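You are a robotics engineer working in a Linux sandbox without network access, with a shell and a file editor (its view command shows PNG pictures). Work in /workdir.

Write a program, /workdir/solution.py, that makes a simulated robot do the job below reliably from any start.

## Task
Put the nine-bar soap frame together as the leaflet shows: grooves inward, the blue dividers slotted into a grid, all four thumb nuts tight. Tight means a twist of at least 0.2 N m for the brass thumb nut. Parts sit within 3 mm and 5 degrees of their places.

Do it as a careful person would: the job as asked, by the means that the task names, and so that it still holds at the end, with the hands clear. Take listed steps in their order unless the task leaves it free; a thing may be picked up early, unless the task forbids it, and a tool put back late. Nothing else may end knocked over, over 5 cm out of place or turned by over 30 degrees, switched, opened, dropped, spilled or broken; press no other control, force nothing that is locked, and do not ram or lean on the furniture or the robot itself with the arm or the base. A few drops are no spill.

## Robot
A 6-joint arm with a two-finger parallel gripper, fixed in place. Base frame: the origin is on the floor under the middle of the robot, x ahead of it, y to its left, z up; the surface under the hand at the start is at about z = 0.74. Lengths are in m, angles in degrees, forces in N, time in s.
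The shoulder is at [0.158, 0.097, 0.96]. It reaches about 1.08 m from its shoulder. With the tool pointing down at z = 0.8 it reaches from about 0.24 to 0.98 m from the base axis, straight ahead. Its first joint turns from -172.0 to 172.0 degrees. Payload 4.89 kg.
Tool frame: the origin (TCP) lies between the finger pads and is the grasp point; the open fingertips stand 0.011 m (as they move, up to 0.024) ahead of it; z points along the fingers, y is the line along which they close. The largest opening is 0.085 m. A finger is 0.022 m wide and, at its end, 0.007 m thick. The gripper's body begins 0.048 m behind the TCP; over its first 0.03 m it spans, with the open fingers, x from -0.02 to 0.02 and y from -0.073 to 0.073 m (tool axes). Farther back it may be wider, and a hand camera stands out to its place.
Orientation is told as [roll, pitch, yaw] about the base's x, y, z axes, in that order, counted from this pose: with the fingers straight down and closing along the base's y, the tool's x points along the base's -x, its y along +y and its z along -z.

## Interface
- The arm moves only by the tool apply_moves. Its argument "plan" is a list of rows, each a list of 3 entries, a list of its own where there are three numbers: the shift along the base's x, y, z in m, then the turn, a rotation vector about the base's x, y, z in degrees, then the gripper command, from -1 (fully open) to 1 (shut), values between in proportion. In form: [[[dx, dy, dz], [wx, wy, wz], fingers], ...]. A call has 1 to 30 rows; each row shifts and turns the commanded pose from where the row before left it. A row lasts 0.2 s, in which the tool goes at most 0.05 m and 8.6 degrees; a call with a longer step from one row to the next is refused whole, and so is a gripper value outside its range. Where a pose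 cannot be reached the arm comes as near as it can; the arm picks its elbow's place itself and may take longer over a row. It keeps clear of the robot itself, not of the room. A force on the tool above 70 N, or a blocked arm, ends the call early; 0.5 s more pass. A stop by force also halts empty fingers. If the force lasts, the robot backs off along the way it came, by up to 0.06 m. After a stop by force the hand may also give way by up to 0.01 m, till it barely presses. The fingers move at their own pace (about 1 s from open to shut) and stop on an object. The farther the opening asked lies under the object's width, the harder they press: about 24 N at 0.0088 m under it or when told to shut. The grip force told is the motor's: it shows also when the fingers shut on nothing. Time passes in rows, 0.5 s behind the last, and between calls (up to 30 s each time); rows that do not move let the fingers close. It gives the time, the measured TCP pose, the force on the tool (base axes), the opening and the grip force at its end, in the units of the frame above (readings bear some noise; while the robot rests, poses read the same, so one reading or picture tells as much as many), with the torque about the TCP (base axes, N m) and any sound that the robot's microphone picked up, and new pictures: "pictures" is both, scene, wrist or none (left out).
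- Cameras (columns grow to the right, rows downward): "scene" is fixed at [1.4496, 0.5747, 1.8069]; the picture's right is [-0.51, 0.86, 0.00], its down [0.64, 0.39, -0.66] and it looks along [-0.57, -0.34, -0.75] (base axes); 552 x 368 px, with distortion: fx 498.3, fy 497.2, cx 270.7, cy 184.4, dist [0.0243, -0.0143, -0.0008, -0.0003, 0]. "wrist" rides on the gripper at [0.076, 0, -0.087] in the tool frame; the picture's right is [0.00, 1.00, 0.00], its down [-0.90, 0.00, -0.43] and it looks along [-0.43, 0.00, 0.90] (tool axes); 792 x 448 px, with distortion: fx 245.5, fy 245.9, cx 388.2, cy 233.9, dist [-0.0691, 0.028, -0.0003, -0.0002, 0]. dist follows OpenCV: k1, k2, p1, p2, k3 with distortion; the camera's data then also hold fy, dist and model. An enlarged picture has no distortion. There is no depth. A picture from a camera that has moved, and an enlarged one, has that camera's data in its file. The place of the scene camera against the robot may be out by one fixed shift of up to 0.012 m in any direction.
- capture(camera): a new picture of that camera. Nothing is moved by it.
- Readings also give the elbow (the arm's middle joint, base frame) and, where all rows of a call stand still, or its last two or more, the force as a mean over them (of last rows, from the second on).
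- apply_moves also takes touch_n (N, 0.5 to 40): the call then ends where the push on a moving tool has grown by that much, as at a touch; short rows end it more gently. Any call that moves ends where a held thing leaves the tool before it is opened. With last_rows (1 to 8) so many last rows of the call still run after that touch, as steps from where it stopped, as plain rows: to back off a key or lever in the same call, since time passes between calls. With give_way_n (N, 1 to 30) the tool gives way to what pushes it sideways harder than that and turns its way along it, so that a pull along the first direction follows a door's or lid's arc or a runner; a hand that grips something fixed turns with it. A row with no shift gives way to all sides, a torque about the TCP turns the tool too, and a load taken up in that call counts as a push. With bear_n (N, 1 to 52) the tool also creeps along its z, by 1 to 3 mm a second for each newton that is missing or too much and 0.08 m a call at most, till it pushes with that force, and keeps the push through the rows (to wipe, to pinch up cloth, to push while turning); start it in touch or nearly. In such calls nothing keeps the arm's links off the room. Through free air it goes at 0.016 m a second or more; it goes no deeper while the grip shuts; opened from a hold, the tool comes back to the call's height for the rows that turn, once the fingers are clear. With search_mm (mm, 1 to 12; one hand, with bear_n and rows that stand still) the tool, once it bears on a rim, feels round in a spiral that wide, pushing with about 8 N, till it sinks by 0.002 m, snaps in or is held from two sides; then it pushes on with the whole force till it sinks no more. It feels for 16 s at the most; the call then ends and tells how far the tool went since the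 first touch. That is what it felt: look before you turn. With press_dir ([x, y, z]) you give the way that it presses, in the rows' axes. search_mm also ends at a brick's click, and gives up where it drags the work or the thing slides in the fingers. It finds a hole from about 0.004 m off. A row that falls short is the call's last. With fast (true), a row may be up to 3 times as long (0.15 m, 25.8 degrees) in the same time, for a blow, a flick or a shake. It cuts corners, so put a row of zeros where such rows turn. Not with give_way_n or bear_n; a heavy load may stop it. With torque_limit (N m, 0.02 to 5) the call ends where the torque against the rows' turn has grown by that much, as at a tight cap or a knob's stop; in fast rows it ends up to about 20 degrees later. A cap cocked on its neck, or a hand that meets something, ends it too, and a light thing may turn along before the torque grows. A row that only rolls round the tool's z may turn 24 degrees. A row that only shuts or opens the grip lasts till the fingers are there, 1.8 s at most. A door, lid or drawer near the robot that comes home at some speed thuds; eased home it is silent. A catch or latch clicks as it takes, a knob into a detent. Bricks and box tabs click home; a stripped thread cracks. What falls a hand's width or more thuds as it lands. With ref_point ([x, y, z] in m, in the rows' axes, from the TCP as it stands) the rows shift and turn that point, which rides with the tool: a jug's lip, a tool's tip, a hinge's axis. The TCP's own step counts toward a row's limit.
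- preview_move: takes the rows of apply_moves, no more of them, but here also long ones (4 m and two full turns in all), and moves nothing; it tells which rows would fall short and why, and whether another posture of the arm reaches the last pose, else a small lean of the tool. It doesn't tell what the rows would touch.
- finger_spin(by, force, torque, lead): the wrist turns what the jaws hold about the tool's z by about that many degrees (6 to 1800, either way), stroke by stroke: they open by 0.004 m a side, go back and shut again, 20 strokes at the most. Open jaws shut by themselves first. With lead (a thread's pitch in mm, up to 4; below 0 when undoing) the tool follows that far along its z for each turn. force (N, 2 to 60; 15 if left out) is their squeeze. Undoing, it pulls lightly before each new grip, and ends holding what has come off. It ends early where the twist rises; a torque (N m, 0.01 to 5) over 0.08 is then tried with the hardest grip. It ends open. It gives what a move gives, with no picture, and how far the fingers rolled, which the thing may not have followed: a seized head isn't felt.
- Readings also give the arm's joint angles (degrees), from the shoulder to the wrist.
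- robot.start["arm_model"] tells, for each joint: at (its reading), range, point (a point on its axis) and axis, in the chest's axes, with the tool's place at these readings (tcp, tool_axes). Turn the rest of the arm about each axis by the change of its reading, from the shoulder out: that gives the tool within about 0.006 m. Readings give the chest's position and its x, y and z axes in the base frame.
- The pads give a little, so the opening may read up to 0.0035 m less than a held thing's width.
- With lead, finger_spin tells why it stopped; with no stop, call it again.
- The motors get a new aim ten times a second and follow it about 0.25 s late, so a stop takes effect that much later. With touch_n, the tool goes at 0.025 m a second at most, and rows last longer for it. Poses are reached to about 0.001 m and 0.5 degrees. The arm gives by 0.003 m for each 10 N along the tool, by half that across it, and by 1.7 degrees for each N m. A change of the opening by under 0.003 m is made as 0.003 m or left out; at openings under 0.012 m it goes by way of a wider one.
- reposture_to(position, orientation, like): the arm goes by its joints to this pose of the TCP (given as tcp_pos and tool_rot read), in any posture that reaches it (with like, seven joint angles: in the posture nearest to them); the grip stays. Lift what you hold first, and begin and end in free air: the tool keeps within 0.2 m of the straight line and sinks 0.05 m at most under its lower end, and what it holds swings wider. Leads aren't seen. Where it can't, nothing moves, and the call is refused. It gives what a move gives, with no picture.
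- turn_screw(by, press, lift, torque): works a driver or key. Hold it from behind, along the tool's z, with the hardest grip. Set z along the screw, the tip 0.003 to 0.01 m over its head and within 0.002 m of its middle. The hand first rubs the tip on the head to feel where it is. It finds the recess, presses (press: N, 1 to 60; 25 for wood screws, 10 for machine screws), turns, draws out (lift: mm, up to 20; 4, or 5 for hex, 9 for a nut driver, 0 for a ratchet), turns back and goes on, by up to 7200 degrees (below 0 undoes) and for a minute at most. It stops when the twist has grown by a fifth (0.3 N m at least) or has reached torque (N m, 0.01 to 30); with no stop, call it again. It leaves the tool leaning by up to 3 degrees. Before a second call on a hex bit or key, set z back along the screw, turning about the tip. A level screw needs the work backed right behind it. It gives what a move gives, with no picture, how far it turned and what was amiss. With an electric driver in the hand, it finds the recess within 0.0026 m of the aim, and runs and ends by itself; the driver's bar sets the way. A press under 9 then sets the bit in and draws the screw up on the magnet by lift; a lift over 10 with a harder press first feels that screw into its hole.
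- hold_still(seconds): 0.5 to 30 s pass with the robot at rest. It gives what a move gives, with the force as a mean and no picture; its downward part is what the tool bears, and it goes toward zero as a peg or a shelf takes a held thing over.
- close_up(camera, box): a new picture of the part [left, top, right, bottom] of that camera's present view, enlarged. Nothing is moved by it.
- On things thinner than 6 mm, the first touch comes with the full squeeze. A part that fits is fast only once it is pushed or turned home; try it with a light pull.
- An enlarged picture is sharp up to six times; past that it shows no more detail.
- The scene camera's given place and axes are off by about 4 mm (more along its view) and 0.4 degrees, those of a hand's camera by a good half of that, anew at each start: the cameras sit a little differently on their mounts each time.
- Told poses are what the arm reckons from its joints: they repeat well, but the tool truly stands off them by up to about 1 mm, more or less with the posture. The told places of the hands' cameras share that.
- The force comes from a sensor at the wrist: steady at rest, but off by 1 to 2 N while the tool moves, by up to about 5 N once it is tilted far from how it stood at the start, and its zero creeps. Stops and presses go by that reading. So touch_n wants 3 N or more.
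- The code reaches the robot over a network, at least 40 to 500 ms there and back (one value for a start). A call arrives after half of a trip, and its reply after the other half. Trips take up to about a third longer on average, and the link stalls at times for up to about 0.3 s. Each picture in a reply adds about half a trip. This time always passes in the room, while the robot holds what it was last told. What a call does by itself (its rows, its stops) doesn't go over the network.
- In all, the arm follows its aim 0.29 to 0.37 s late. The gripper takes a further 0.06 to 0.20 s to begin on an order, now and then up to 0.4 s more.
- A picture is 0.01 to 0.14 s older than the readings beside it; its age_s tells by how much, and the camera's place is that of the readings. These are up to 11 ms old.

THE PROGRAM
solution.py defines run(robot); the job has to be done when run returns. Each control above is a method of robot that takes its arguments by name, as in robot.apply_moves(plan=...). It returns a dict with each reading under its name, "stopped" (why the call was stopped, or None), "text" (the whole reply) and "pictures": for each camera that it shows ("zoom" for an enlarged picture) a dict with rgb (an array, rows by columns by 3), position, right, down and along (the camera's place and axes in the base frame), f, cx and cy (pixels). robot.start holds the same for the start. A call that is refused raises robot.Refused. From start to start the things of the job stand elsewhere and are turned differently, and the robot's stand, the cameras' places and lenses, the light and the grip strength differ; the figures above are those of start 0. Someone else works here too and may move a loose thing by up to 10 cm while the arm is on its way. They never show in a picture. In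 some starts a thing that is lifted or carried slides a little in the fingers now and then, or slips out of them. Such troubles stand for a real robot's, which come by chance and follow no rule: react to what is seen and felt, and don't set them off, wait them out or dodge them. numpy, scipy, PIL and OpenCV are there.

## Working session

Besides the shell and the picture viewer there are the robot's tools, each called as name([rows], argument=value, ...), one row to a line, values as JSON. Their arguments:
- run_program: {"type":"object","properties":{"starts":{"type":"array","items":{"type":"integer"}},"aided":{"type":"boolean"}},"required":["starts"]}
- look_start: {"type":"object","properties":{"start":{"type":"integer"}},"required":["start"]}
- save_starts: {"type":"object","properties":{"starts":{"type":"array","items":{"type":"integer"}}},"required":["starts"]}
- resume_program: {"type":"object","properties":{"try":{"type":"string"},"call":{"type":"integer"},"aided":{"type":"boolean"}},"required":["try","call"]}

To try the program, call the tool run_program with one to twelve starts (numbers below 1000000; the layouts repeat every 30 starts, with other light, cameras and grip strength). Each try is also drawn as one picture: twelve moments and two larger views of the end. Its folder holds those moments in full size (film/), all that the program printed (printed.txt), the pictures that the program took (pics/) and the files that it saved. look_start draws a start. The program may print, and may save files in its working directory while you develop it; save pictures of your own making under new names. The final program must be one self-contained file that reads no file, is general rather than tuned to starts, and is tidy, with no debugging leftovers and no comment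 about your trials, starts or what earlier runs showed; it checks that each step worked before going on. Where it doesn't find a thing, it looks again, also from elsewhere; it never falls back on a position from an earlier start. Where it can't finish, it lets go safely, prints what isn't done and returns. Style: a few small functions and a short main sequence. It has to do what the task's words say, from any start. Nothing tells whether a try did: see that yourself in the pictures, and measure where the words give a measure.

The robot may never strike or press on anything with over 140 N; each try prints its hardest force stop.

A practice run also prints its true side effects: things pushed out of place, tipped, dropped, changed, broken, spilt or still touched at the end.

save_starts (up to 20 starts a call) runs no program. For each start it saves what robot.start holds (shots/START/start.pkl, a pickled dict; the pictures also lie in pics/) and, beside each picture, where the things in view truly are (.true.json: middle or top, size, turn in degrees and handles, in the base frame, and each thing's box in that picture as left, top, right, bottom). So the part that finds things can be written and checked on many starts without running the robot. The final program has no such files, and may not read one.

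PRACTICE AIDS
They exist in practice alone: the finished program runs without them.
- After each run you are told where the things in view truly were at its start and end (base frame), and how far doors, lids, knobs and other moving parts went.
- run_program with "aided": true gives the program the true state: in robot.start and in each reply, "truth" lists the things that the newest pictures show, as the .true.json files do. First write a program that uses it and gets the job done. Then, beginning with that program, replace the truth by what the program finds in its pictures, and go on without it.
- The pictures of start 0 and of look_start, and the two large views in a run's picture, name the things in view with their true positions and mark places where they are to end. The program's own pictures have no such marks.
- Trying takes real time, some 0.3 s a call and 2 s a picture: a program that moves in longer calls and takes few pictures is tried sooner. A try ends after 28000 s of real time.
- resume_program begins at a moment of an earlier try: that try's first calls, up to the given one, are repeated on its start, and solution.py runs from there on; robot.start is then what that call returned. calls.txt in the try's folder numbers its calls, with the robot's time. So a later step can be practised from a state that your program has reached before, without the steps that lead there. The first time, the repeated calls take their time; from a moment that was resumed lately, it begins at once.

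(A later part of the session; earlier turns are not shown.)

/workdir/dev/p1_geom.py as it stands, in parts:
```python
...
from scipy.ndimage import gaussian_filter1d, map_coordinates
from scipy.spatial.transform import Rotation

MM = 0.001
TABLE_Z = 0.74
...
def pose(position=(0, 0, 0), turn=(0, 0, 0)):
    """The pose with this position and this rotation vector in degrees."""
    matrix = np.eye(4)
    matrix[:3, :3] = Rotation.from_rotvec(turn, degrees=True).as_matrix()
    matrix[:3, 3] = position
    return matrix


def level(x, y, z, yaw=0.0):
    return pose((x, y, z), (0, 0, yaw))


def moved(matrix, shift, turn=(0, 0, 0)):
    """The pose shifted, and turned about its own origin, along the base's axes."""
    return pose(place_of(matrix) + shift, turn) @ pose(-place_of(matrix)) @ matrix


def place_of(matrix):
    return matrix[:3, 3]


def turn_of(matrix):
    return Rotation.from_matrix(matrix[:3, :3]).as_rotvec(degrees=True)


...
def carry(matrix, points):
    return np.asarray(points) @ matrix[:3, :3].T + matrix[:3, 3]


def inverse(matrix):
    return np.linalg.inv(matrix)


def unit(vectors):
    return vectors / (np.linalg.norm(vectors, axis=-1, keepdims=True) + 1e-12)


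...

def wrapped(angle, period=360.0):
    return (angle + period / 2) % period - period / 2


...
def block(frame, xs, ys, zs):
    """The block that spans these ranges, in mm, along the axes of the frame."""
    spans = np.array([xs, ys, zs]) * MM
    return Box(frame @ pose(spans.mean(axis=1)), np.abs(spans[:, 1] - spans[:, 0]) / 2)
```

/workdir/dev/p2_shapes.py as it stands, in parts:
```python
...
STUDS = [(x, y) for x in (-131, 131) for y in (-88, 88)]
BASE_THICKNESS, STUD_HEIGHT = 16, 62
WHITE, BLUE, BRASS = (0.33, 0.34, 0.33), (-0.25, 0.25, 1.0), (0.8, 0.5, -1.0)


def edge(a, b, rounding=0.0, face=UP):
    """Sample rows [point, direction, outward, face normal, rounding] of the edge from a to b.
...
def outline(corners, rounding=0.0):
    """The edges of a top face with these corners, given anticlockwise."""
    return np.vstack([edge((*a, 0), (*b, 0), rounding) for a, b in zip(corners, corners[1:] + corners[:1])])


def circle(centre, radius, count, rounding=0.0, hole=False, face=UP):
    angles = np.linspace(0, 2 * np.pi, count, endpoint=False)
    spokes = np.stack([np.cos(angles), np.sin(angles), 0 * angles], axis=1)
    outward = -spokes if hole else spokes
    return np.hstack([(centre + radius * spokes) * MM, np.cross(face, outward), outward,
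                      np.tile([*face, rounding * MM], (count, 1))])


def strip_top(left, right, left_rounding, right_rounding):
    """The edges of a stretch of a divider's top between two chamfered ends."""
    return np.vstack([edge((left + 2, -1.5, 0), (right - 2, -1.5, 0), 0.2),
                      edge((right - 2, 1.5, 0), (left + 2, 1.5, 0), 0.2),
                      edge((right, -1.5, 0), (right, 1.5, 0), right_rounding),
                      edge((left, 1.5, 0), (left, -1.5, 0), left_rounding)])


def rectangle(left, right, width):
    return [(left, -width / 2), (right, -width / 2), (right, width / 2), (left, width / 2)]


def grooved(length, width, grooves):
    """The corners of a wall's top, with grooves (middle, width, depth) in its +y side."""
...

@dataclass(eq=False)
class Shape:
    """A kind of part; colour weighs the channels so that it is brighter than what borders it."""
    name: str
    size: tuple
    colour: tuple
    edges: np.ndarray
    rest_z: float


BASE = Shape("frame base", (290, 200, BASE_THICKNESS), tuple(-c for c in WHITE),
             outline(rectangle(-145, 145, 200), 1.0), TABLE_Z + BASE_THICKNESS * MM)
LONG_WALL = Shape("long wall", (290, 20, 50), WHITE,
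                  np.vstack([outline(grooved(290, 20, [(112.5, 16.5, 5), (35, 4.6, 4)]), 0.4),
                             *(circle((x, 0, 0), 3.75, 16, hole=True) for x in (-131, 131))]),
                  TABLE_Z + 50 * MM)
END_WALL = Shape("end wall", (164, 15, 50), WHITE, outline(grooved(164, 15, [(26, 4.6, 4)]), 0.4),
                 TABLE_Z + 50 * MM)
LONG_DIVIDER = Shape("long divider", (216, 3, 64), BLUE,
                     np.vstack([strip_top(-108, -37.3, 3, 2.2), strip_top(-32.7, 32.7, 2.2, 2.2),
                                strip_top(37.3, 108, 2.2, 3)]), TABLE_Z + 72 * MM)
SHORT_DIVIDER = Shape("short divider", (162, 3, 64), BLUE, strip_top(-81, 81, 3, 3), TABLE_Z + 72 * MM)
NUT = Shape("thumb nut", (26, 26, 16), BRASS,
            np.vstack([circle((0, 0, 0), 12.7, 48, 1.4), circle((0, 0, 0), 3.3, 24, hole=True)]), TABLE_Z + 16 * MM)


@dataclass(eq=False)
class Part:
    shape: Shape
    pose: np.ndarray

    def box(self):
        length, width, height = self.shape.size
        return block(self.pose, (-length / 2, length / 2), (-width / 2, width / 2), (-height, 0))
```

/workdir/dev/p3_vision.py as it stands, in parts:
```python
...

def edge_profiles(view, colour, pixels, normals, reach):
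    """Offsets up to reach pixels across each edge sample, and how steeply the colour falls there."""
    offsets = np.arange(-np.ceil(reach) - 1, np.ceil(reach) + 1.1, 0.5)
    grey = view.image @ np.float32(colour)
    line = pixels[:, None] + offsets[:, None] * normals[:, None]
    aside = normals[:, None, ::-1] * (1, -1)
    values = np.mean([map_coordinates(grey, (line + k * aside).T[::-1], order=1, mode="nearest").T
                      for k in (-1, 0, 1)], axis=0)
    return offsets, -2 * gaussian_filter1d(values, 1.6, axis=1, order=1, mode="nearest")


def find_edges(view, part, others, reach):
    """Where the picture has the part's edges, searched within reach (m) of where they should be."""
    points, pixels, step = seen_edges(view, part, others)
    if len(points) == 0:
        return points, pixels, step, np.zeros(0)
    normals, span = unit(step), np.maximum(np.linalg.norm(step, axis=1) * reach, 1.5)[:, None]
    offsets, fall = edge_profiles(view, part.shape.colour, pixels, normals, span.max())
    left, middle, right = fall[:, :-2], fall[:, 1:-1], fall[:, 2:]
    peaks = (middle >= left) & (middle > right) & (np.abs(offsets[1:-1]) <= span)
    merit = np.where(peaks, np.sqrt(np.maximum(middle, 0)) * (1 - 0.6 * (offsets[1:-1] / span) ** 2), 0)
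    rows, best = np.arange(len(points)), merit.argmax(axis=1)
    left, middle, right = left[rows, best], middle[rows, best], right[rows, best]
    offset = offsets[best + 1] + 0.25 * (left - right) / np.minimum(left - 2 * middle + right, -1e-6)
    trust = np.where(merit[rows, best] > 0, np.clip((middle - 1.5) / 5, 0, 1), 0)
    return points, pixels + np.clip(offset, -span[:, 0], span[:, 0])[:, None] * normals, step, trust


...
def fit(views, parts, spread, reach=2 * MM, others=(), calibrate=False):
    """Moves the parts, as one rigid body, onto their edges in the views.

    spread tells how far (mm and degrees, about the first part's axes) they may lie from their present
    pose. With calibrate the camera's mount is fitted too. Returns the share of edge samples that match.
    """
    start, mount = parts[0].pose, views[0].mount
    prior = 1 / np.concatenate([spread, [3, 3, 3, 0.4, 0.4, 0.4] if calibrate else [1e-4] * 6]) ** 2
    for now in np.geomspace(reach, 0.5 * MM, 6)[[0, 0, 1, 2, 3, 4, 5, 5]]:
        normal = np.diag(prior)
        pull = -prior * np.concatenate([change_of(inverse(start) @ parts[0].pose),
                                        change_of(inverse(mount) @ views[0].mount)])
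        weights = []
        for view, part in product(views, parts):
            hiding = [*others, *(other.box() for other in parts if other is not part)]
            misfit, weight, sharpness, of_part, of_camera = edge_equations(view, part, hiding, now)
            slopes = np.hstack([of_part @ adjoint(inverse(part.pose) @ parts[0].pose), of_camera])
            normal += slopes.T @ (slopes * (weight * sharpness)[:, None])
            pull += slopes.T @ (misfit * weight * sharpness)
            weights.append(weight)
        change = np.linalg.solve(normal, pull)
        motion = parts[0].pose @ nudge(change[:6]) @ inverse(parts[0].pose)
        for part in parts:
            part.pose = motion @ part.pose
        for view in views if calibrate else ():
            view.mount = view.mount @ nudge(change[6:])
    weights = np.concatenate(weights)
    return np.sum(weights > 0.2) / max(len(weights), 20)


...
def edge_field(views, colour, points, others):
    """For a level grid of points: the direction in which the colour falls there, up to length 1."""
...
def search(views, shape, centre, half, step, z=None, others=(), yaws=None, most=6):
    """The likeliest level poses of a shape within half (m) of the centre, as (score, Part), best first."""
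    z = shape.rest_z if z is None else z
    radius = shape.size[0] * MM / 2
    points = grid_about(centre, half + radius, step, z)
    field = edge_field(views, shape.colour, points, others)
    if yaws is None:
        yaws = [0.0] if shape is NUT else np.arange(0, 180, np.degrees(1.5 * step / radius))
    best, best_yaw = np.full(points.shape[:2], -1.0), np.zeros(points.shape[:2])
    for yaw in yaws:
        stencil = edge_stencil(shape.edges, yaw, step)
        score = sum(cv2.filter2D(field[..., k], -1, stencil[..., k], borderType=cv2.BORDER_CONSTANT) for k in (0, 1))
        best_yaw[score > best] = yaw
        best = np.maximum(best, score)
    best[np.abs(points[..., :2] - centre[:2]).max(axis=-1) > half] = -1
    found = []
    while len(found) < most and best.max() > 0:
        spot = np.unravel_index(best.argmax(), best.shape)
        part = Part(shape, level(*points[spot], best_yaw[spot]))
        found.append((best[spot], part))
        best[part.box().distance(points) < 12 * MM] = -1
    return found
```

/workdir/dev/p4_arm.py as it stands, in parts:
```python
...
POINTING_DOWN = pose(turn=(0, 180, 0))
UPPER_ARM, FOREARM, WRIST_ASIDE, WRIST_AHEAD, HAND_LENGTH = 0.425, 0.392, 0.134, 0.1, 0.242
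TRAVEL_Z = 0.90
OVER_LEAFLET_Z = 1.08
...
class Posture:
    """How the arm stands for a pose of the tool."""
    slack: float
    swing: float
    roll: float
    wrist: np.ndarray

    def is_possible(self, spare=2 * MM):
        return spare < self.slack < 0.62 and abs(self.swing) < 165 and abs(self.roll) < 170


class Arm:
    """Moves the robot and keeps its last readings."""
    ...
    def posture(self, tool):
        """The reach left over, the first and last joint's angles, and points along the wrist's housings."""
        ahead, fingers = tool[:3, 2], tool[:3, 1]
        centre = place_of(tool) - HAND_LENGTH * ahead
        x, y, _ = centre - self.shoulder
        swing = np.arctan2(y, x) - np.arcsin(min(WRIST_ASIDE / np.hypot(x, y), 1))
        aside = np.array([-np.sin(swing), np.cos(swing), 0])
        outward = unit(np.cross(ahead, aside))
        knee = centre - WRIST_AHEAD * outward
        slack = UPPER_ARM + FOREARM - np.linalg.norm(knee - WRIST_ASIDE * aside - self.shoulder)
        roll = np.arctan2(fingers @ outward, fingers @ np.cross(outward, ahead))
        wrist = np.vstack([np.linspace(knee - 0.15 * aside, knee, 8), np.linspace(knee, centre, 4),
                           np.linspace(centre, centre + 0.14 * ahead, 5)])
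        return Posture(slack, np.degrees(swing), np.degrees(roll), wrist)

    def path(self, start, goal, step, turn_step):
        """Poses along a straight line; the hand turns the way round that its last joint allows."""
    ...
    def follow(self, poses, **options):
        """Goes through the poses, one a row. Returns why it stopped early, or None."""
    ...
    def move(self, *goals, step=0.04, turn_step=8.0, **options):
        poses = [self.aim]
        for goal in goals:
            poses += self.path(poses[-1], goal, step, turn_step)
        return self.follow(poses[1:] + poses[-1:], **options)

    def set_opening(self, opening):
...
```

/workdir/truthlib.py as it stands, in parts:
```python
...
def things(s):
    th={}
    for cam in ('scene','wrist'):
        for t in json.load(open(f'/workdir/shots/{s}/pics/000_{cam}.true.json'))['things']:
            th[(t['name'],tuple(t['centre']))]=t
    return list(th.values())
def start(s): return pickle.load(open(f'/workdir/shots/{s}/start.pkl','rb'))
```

View /workdir/pics/a.png

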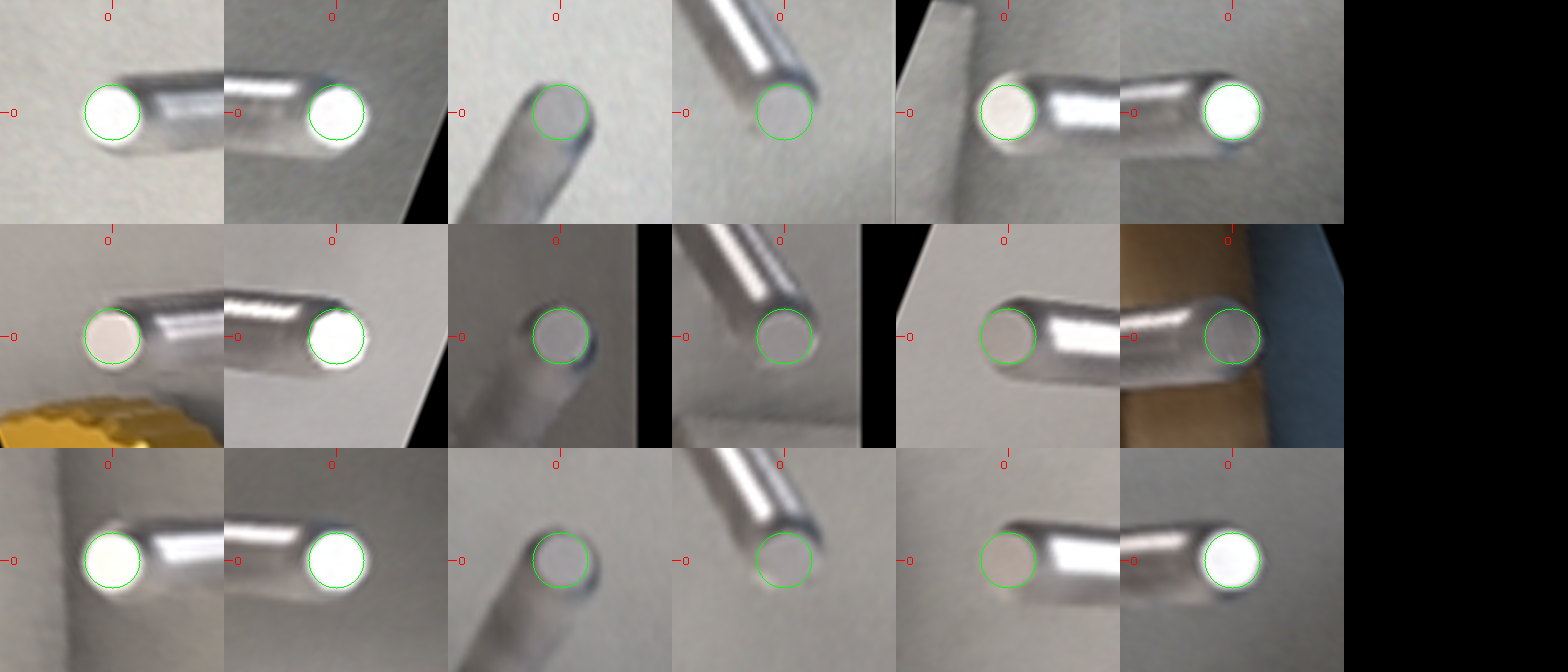

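View /workdir/pics/b.png

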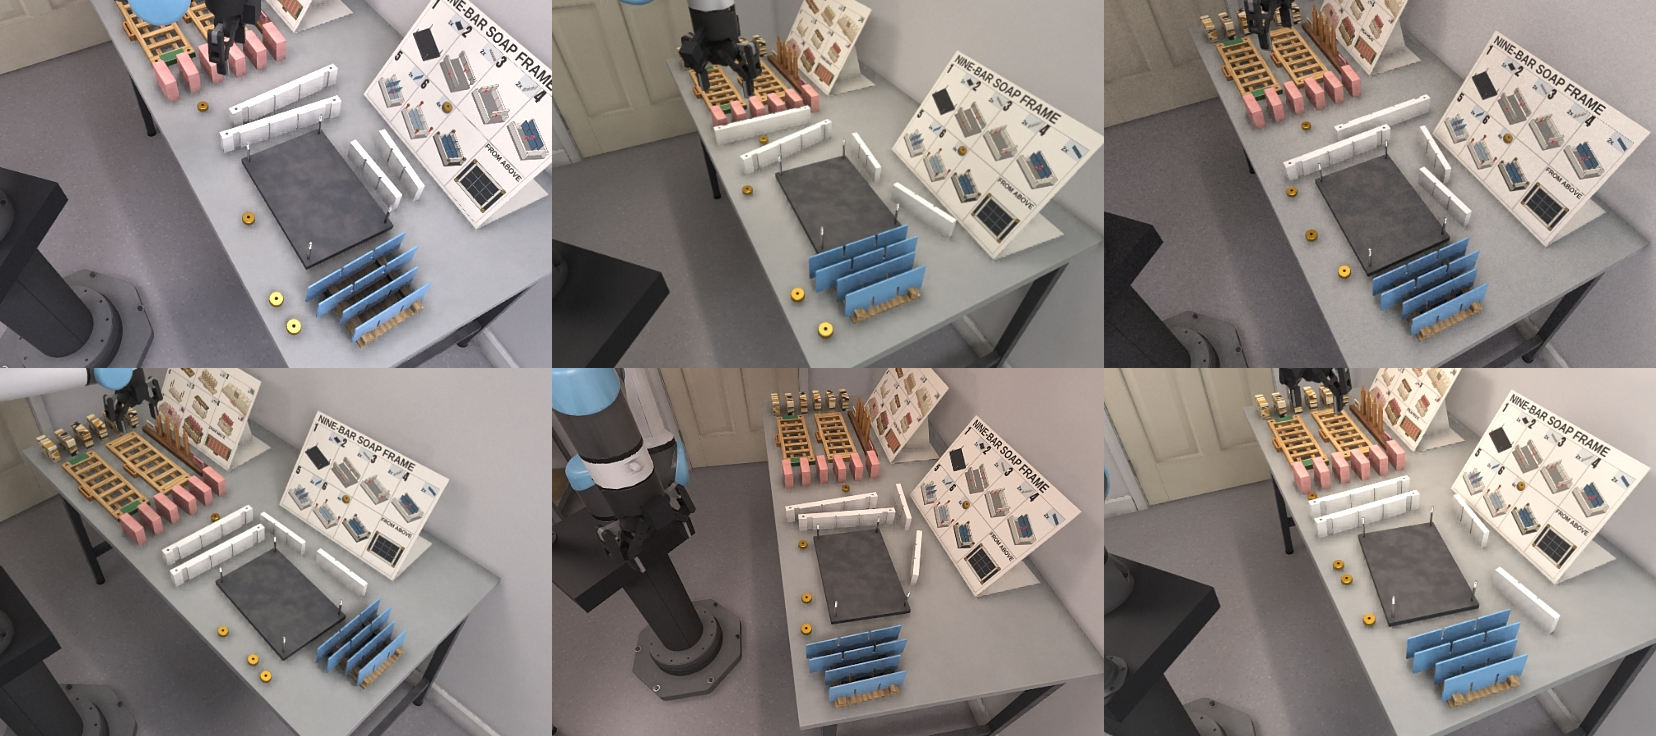

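```bash
cd /workdir/dev && python3 - <<'EOF'
import re
# ---- shapes
s=open('p2_shapes.py').read()
s=s.replace('''WHITE, BLUE, BRASS = (0.33, 0.34, 0.33), (-0.25, 0.25, 1.0), (0.8, 0.5, -1.0)
''','''BRIGHT, DARK = (0.33, 0.34, 0.33), (-0.33, -0.34, -0.33)
PALE_BLUE, BLUE, BRASS, PINK = (-0.25, 0.25, 1.0), (-1.0, 0.0, 1.0), (0.8, 0.5, -1.0), (1.0, -2.0, 1.0)
''')
i=s.index('@dataclass(eq=False)\nclass Shape')
s=s[:i]+'''@dataclass(eq=False)
class Shape:
    """A kind of part.

    Each of its colours weighs the channels so that it may be brighter than what borders it. rest is the
    height of its top as it waits on the table, and entry how far it goes down from first meeting the frame.
    """
    name: str
    size: tuple
    colours: tuple
    edges: np.ndarray
    rest: float
    seats: list = ()
    entry: float = 0.0


def opposite_seats(x, y, z, yaw):
    return [level(0, 0, 0, side) @ level(x * MM, y * MM, z * MM, yaw) for side in (0, 180)]


BASE = Shape("frame base", (290, 200, 16), (DARK,), outline(rectangle(-145, 145, 200), 1.0), 16)
LONG_WALL = Shape("long wall", (290, 20, 50), (BRIGHT,),
                  np.vstack([outline(grooved(290, 20, [(112.5, 16.5, 5), (35, 4.6, 4)]), 0.4),
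                             *(circle((x, 0, 0), 3.75, 16, hole=True) for x in (-131, 131))]),
                  50, opposite_seats(0, -88, 50, 0), 62)
END_WALL = Shape("end wall", (164, 15, 50), (BRIGHT,), outline(grooved(164, 15, [(26, 4.6, 4)]), 0.4),
                 50, opposite_seats(112.5, 0, 50, 90), 50)
LONG_DIVIDER = Shape("long divider", (216, 3, 64), (PALE_BLUE, BLUE),
                     np.vstack([strip_top(-108, -37.3, 3, 2.2), strip_top(-32.7, 32.7, 2.2, 2.2),
                                strip_top(37.3, 108, 2.2, 3)]), 72, opposite_seats(0, -26, 64, 0), 50)
SHORT_DIVIDER = Shape("short divider", (162, 3, 64), (PALE_BLUE, BLUE), strip_top(-81, 81, 3, 3),
                      72, opposite_seats(35, 0, 64, 90), 64)
NUT = Shape("thumb nut", (26, 26, 16), (BRASS, BRIGHT),
            np.vstack([circle((0, 0, 0), 12.7, 48, 1.4), circle((0, 0, 0), 3.3, 24, hole=True)]),
            16, [level(x * MM, y * MM, 66 * MM) for x, y in STUDS], 12)
LEAFLET = Shape("leaflet", (420, 2, 2), (BRIGHT,), edge((-210, 0, 0), (210, 0, 0)), 0)
LEAFLET_TOP = (0, 134, 265)
SOAP_HEIGHT = 60

WALLS, DIVIDERS = (LONG_WALL, END_WALL), (LONG_DIVIDER, SHORT_DIVIDER)
KIT = (*WALLS, *DIVIDERS, NUT)


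@dataclass(eq=False)
class Part:
    """A thing of the kit; seat is its pose on the base once it has been fitted."""
    shape: Shape
    pose: np.ndarray
    seat: np.ndarray = None

    def box(self):
        length, width, height = self.shape.size
        return block(self.pose, (-length / 2, length / 2), (-width / 2, width / 2), (-height, 0))

    def top(self, step=3):
        """A grid of points on its top face."""
        xs, ys = (np.linspace(-size / 2, size / 2, int(size / step) + 2) * MM for size in self.shape.size[:2])
        return carry(self.pose, list(product(xs, ys, [0])))
'''
s=s.replace('BASE_THICKNESS, STUD_HEIGHT = 16, 62','STUD_HEIGHT = 62')
open('p2_shapes.py','w').write(s)
# ---- vision
s=open('p3_vision.py').read()
s=s.replace('''    offsets, fall = edge_profiles(view, part.shape.colour, pixels, normals, span.max())
''','''    offsets = np.arange(-np.ceil(span.max()) - 1, np.ceil(span.max()) + 1.1, 0.5)
    fall = np.max([edge_profiles(view, colour, pixels, normals, offsets) for colour in part.shape.colours], axis=0)
''')
s=s.replace('''def edge_profiles(view, colour, pixels, normals, reach):
    """Offsets up to reach pixels across each edge sample, and how steeply the colour falls there."""
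    offsets = np.arange(-np.ceil(reach) - 1, np.ceil(reach) + 1.1, 0.5)
''','''def edge_profiles(view, colour, pixels, normals, offsets):
    """How steeply the colour falls at these offsets, in pixels, across each edge sample."""
''').replace("    return offsets, -2 * gaussian","    return -2 * gaussian")
s=s.replace('''    pose. With calibrate the camera's mount is fitted too. Returns the share of edge samples that match.
''','''    pose. With calibrate the camera's mount is fitted too. Returns the share of edge samples that match,
    among the lengthwise or the crosswise ones, whichever is less.
''')
s=s.replace('''        weights = []
''','''        matches, crosswise = [], []
''').replace('''            weights.append(weight)
''','''            matches.extend(weight > 0.2)
            crosswise.extend(np.abs(of_part[:, 0]) > np.abs(of_part[:, 1]))
''').replace('''    weights = np.concatenate(weights)
    return np.sum(weights > 0.2) / max(len(weights), 20)
''','''    matches, crosswise = np.array(matches, bool), np.array(crosswise, bool)
    return min(matches[group].sum() / max(group.sum(), 4) for group in (crosswise, ~crosswise))
''')
s=s.replace("z = shape.rest_z if z is None else z","z = TABLE_Z + shape.rest * MM if z is None else z").replace("edge_field(views, shape.colour, points","edge_field(views, shape.colours[0], points")
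open('p3_vision.py','w').write(s)
# ---- arm
s=open('p4_arm.py').read()
s=s.replace('''        """The reach left over, the first and last joint's angles, and points along the wrist's housings."""''','''        """The reach left over, the first and last joint's angles, and points along the forearm and wrist."""''')
s=s.replace('''        slack = UPPER_ARM + FOREARM - np.linalg.norm(knee - WRIST_ASIDE * aside - self.shoulder)
''','''        hinge = knee - WRIST_ASIDE * aside
        span = np.linalg.norm(hinge - self.shoulder)
        line = (hinge - self.shoulder) / span
        foot = (span ** 2 + UPPER_ARM ** 2 - FOREARM ** 2) / (2 * span)
        elbow = self.shoulder + foot * line + np.sqrt(max(UPPER_ARM ** 2 - foot ** 2, 0)) * np.cross(line, aside)
''').replace('''        wrist = np.vstack([np.linspace(knee - 0.15 * aside, knee, 8), np.linspace(knee, centre, 4),
                           np.linspace(centre, centre + 0.14 * ahead, 5)])
        return Posture(slack, np.degrees(swing), np.degrees(roll), wrist)
''','''        links = through([elbow, hinge, knee - 0.15 * aside, knee, centre, centre + 0.14 * ahead], 0.02)
        return Posture(UPPER_ARM + FOREARM - span, np.degrees(swing), np.degrees(roll), links)

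    def within_reach(self, tool):
        """The pose, drawn toward the shoulder and turned as far as the arm needs."""
        while self.posture(tool).slack < 10 * MM:
            tool = moved(tool, 3 * MM * unit((self.shoulder - place_of(tool)) * (1, 1, 0)))
        roll = self.posture(tool).roll
        return tool @ pose(turn=(0, 0, np.clip(roll, -ROLL_RANGE, ROLL_RANGE) - roll))
''').replace("    wrist: np.ndarray","    links: np.ndarray").replace('''    def is_possible(self, spare=2 * MM):
        return spare < self.slack < 0.62 and abs(self.swing) < 165 and abs(self.roll) < 170
''','''    def is_possible(self):
        return 5 * MM < self.slack < 0.62 and abs(self.swing) < 165 and abs(self.roll) < ROLL_RANGE
''').replace("TRAVEL_Z = 0.90","LINK_RADIUS, ROLL_RANGE = 0.042, 169\nTRAVEL_Z = 0.91")
s=s.replace('''        return self.follow(poses[1:] + poses[-1:], **options)
''','''        stopped = self.follow(poses[1:] + poses[-1:], **options)
        if np.linalg.norm(place_of(self.aim) - place_of(self.tool)) > 2 * MM and not options:
            self.aim = self.tool
        return stopped

    def settle(self, goal, points):
        """Corrects the aim till these points, which ride with the tool, are where the goal puts them."""
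        self.move(goal)
        for _ in range(8):
            if np.abs(carry(goal, points) - carry(self.tool, points))[:, :2].max() < 0.25 * MM:
                break
            aim = moved(self.aim, 0.8 * (place_of(goal) - place_of(self.tool)), 0.8 * turn_of(goal @ inverse(self.tool)))
            self.follow([aim, aim])
        note('settle', _, (carry(goal, points) - carry(self.tool, points)).ravel() / MM)  #DBG
''')
open('p4_arm.py','w').write(s)
s=open('p1_geom.py').read()
s=s.replace('''def wrapped(''','''def through(corners, step):
    """Points, at most a step apart, along the line through the corners."""
    corners = np.asarray(corners, float)
    return np.vstack([np.linspace(a, b, int(np.linalg.norm(b - a) / step) + 2) for a, b in zip(corners, corners[1:])])


def wrapped(''').replace("from scipy.spatial.transform","from scipy.spatial import cKDTree\nfrom scipy.spatial.transform")
open('p1_geom.py','w').write(s)
EOF
cat > p6_plan.py <<'EOF'
# ---------------------------------------------------------------- choosing a grasp

def fingertip(gap):
    """How far (mm) the fingertips stand ahead of the TCP when each is this far from the middle."""
    return np.sqrt(57 ** 2 - (gap - 5) ** 2) - 32.5


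def hand_points(opening):
    """Points on the outside of the gripper and its camera, in the tool's frame."""
    gap = opening / MM / 2
    tip = fingertip(gap)
    finger = through([(11, gap, tip), (11, gap + 7, tip), (11, gap + 13, tip - 37), (20, gap + 31, tip - 48),
                      (20, gap + 31, tip - 58), (20, 68, -75), (38, 45, -95)], 4)
    camera = list(product(range(56, 100, 8), range(-32, 40, 8), [-72]))
    return np.vstack([camera, *(finger * (x, y, 1) for x in (-1, -0.5, 0, 0.5, 1) for y in (-1, 1))]) * MM


@dataclass
class Grasp:
    """The tool's pose and opening for taking a part; one that isn't plain only serves to bring it nearer."""
    tool: np.ndarray
    opening: float
    cost: float
    plain: bool

    def backed(self, distance):
        return self.tool @ pose((0, 0, -distance))


def grasp_of(part, yaw, along=0, tip=0, rake=0):
    """The grasp from above, shifted along the part, leant across it by tip and along it by rake.

    A tipped grasp hooks the part's upper edge, and the closing fingers tip the part over into line.
    """
    half, angle = part.shape.size[1] / 2, np.radians(abs(tip))
    depth = GRASP_DEPTH[part.shape] - 0.4 * abs(tip) - 0.2 * abs(rake)
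    aside = 0.25 * abs(tip)
    gap = max(half + aside + 6, (2 * half + 4 + (22 + depth) * np.sin(angle)) / np.cos(angle) - half - aside)
    side = np.sign(tip)
    hand = (level(0, 0, 0, yaw) @ pose((along * MM, side * half * MM, 0), (tip, 0, 0))
            @ pose((0, -side * (half + aside) * MM, -depth * MM), (0, rake, 0)) @ POINTING_DOWN)
    cost = abs(tip) + 0.7 * abs(rake) + 0.2 * abs(along)
    return Grasp(part.pose @ hand, 2 * gap * MM, cost, cost == 0)


GRASP_DEPTH = {LONG_WALL: 10, END_WALL: 10, LONG_DIVIDER: 8, SHORT_DIVIDER: 8, NUT: -12}


def grasps_of(part):
    if part.shape is NUT:
        choices = product(range(0, 360, 15), [0], [0], range(-35, 36, 5))
    elif part.shape in WALLS:
        choices = product((0, 180), range(-45, 46, 15), range(-44, 45, 4), range(-30, 31, 6))
    else:
        choices = product((0, 180))
    return [grasp_of(part, *choice) for choice in choices]


def clearance(arm, tool, opening, obstacles):
    """How far the hand and the wrist keep from a tree of obstacle points and from the table."""
    hand = carry(tool, hand_points(opening))
    return min(obstacles.query(hand, distance_upper_bound=0.02)[0].min(), 3 * (hand[:, 2].min() - TABLE_Z),
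               obstacles.query(arm.posture(tool).links, distance_upper_bound=0.07)[0].min() - LINK_RADIUS - 5 * MM)


def best_grasp(arm, grasps, obstacles):
    """The cheapest grasp that the arm reaches, with a price on tight spots, or None."""
    best, least = None, np.inf
    for grasp in sorted(grasps, key=lambda grasp: grasp.cost):
        if grasp.cost >= least:
            break
        tools = [grasp.backed(distance) for distance in (0, 0.03, LIFT)]
        if all(arm.posture(tool).is_possible() for tool in tools):
            room = min(clearance(arm, tool, grasp.opening, obstacles) for tool in tools) / MM
            cost = grasp.cost + 0.5 * max(12 - room, 0) + 10 * max(6 - room, 0)
            if cost < least:
                best, least = grasp, cost
                best.room = room  #DBG
    return best


LIFT = 0.065


EOF
cat > t8.py <<'EOF'
import sys,time; sys.path.insert(0,'..')
from lib import *; from truthlib import *
from multiprocessing import Pool
NAMES={'long wall':LONG_WALL,'end wall':END_WALL,'long divider strip':LONG_DIVIDER,'short divider strip':SHORT_DIVIDER,'brass thumb nut':NUT}
LF={0:(.652,-.242,-179),1:(.759,-.294,173),2:(.724,-.26,-176),3:(.78,-.319,176),4:(.789,-.287,173),5:(.694,-.395,178),6:(.788,-.346,-179),7:(.829,-.302,-176),8:(.74,-.445,177),9:(.884,-.478,180)}
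class R: pass
_g=grasp_of
def grasp_of(part,*c):
    g=_g(part,*c); g.c=c; return g
def job(s):
    r=R(); r.start=start(s); arm=Arm(r); th=things(s)
    T=[t for t in th if t['name']=='frame base'][0]; B=level(*T['centre'][:2],.756,T['yaw'])
    parts=[Part(NAMES[t['name']],level(*t['centre'][:2],TABLE_Z+NAMES[t['name']].rest*MM,t['yaw'])) for t in th if t['name'] in NAMES]
    fixed=[Part(BASE,B).top(),carry(B,[(x*MM,y*MM,z*MM) for x,y in STUDS for z in range(2,63,3)])]
    if s in LF:
        L=level(*LF[s][:2],.74,LF[s][2])@pose((0,-.0965,0)); fixed.append(carry(L,[(x,.134*k,.265*k) for x in np.linspace(-.21,.21,43) for k in np.linspace(0,1,30)]))
    out=[]
    for shape in KIT:
        for k,p in enumerate(sorted([p for p in parts if p.shape is shape],key=lambda p:np.linalg.norm(place_of(p.pose)[:2]-arm.shoulder[:2]))):
            parts.remove(p); t0=time.time()
            tree=cKDTree(np.vstack(fixed+[q.top() for q in parts]))
            g=best_grasp(arm,grasps_of(p),tree)
            d=np.linalg.norm(place_of(p.pose)[:2]-arm.shoulder[:2])
            if g is None: out.append(f'{shape.name} {d:.3f} NONE')
            elif not g.plain or g.room<8: out.append(f'{shape.name} {d:.3f} {g.c} o{g.opening*1000:.0f} room {g.room:.0f}')
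            fixed.append(Part(shape,B@shape.seats[k]).top())
    return f'{s}: '+' | '.join(out)
if __name__=='__main__':
    for o in Pool(2).map(job,range(30)): print(o)
EOF
cat >> lib.py <<'EOF'
def note(*a): print(*a)
EOF
time python3 t8.py
```

```text
multiprocessing.pool.RemoteTraceback: 
"""
Traceback (most recent call last):
  File "/workdir/dev/t8.py", line 25, in job
    elif not g.plain or g.room<8: out.append(f'{shape.name} {d:.3f} {g.c} o{g.opening*1000:.0f} room {g.room:.0f}')
                                                                     ^^^
AttributeError: 'Grasp' object has no attribute 'c'
"""

The above exception was the direct cause of the following exception:

Traceback (most recent call last):
  File "/workdir/dev/t8.py", line 29, in <module>
    for o in Pool(2).map(job,range(30)): print(o)
             ~~~~~~~~~~~^^^^^^^^^^^^^^^
AttributeError: 'Grasp' object has no attribute 'c'

real	0m2.534s
user	0m3.869s
sys	0m0.081s
```

```bash
cd /workdir/dev && sed -i 's/^_g=grasp_of/import lib; _g=grasp_of/; s/^def job(s):/lib.grasp_of=grasp_of\ndef job(s):/' t8.py && time python3 t8.py
```

```text
0: long wall 0.957 (0, -15, -8, 0) o36 room 46
1: long wall 0.915 (0, 0, -4, 0) o34 room 48 | long wall 1.072 (0, 45, -44, 6) o54 room 6 | end wall 0.551 (0, -15, 0, 6) o27 room 7 | thumb nut 1.001 (0, 0, 0, 25) o38 room 23
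2: long wall 0.951 (0, 0, -8, 0) o36 room 46 | end wall 0.559 (0, -30, 0, 0) o27 room 7 | end wall 1.016 (0, 0, -28, 0) o41 room 17
3: long wall 0.983 (0, 0, -16, 0) o40 room 41 | long wall 1.044 (0, 0, 36, 0) o50 room 20
4: long wall 0.943 (0, 0, -8, 0) o36 room 46 | long wall 1.018 (0, 0, -28, 0) o46 room 30
5: long wall 1.008 (0, 30, -20, 0) o42 room 8 | end wall 0.524 (0, -45, 0, 0) o27 room 12 | end wall 0.941 (0, 0, 8, 0) o31 room 47
6: long wall 0.942 (0, 0, -8, 0) o36 room 11 | long wall 0.994 (0, 0, -20, 0) o42 room 38
7: long wall 0.974 (0, 0, 16, 0) o40 room 41 | long wall 1.046 (0, 0, 36, 0) o50 room 20
8: long wall 0.950 (0, 0, -8, 0) o36 room 46 | end wall 0.763 (0, 0, 8, 0) o31 room 9
9: long wall 0.997 (0, 0, -20, 0) o42 room 12 | long wall 1.060 (0, -45, 36, 0) o50 room 20
10: end wall 0.790 (0, 0, 16, 6) o35 room 4
11: long wall 0.960 (0, 0, 12, 0) o38 room 44 | end wall 1.039 (0, -15, 32, 0) o43 room 31
12: long wall 1.047 (0, 0, -36, 0) o50 room 20
13: end wall 0.713 (0, 0, 0, 0) o27 room 7
14: long wall 0.992 (0, 0, -20, 0) o42 room 38
15: long wall 0.950 (0, 0, -8, 0) o36 room 46 | long wall 1.038 (0, 0, -32, 0) o48 room 25 | end wall 0.844 (0, 0, 8, 0) o31 room 8
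16: end wall 0.773 (0, 0, 12, 0) o33 room 7
17: end wall 0.783 (0, 0, 8, 0) o31 room 7
18: end wall 0.791 (0, 15, 0, 0) o27 room 13 | short divider 0.921 NONE | thumb nut 0.626 (15, 0, 0, 0) o38 room 8
19: 
20: long wall 0.970 (0, -15, 12, 0) o38 room 44
21: 
22: long wall 0.928 (0, 0, 4, 0) o34 room 48
23: long wall 0.928 (0, 0, 4, 0) o34 room 48
24: long wall 0.952 (0, 0, -8, 0) o36 room 46 | end wall 0.857 (180, 15, 0, 0) o27 room 6
25: long wall 0.940 (0, 0, -8, 0) o36 room 46 | long wall 1.020 (0, 0, -28, 0) o46 room 30 | end wall 0.940 (0, 0, 0, -6) o27 room 49
26: long wall 1.010 (0, 0, 24, 0) o44 room 34 | end wall 0.555 (0, -15, 0, 0) o27 room 11
27: long wall 0.934 (0, 0, -4, 0) o34 room 13 | long wall 1.006 (0, 0, 24, 0) o44 room 34 | thumb nut 0.924 (0, 0, 0, 5) o38 room 16
28: 
29: long wall 0.944 (0, 0, -8, 0) o36 room 46
real	0m15.345s
user	0m29.529s
sys	0m0.127s
```

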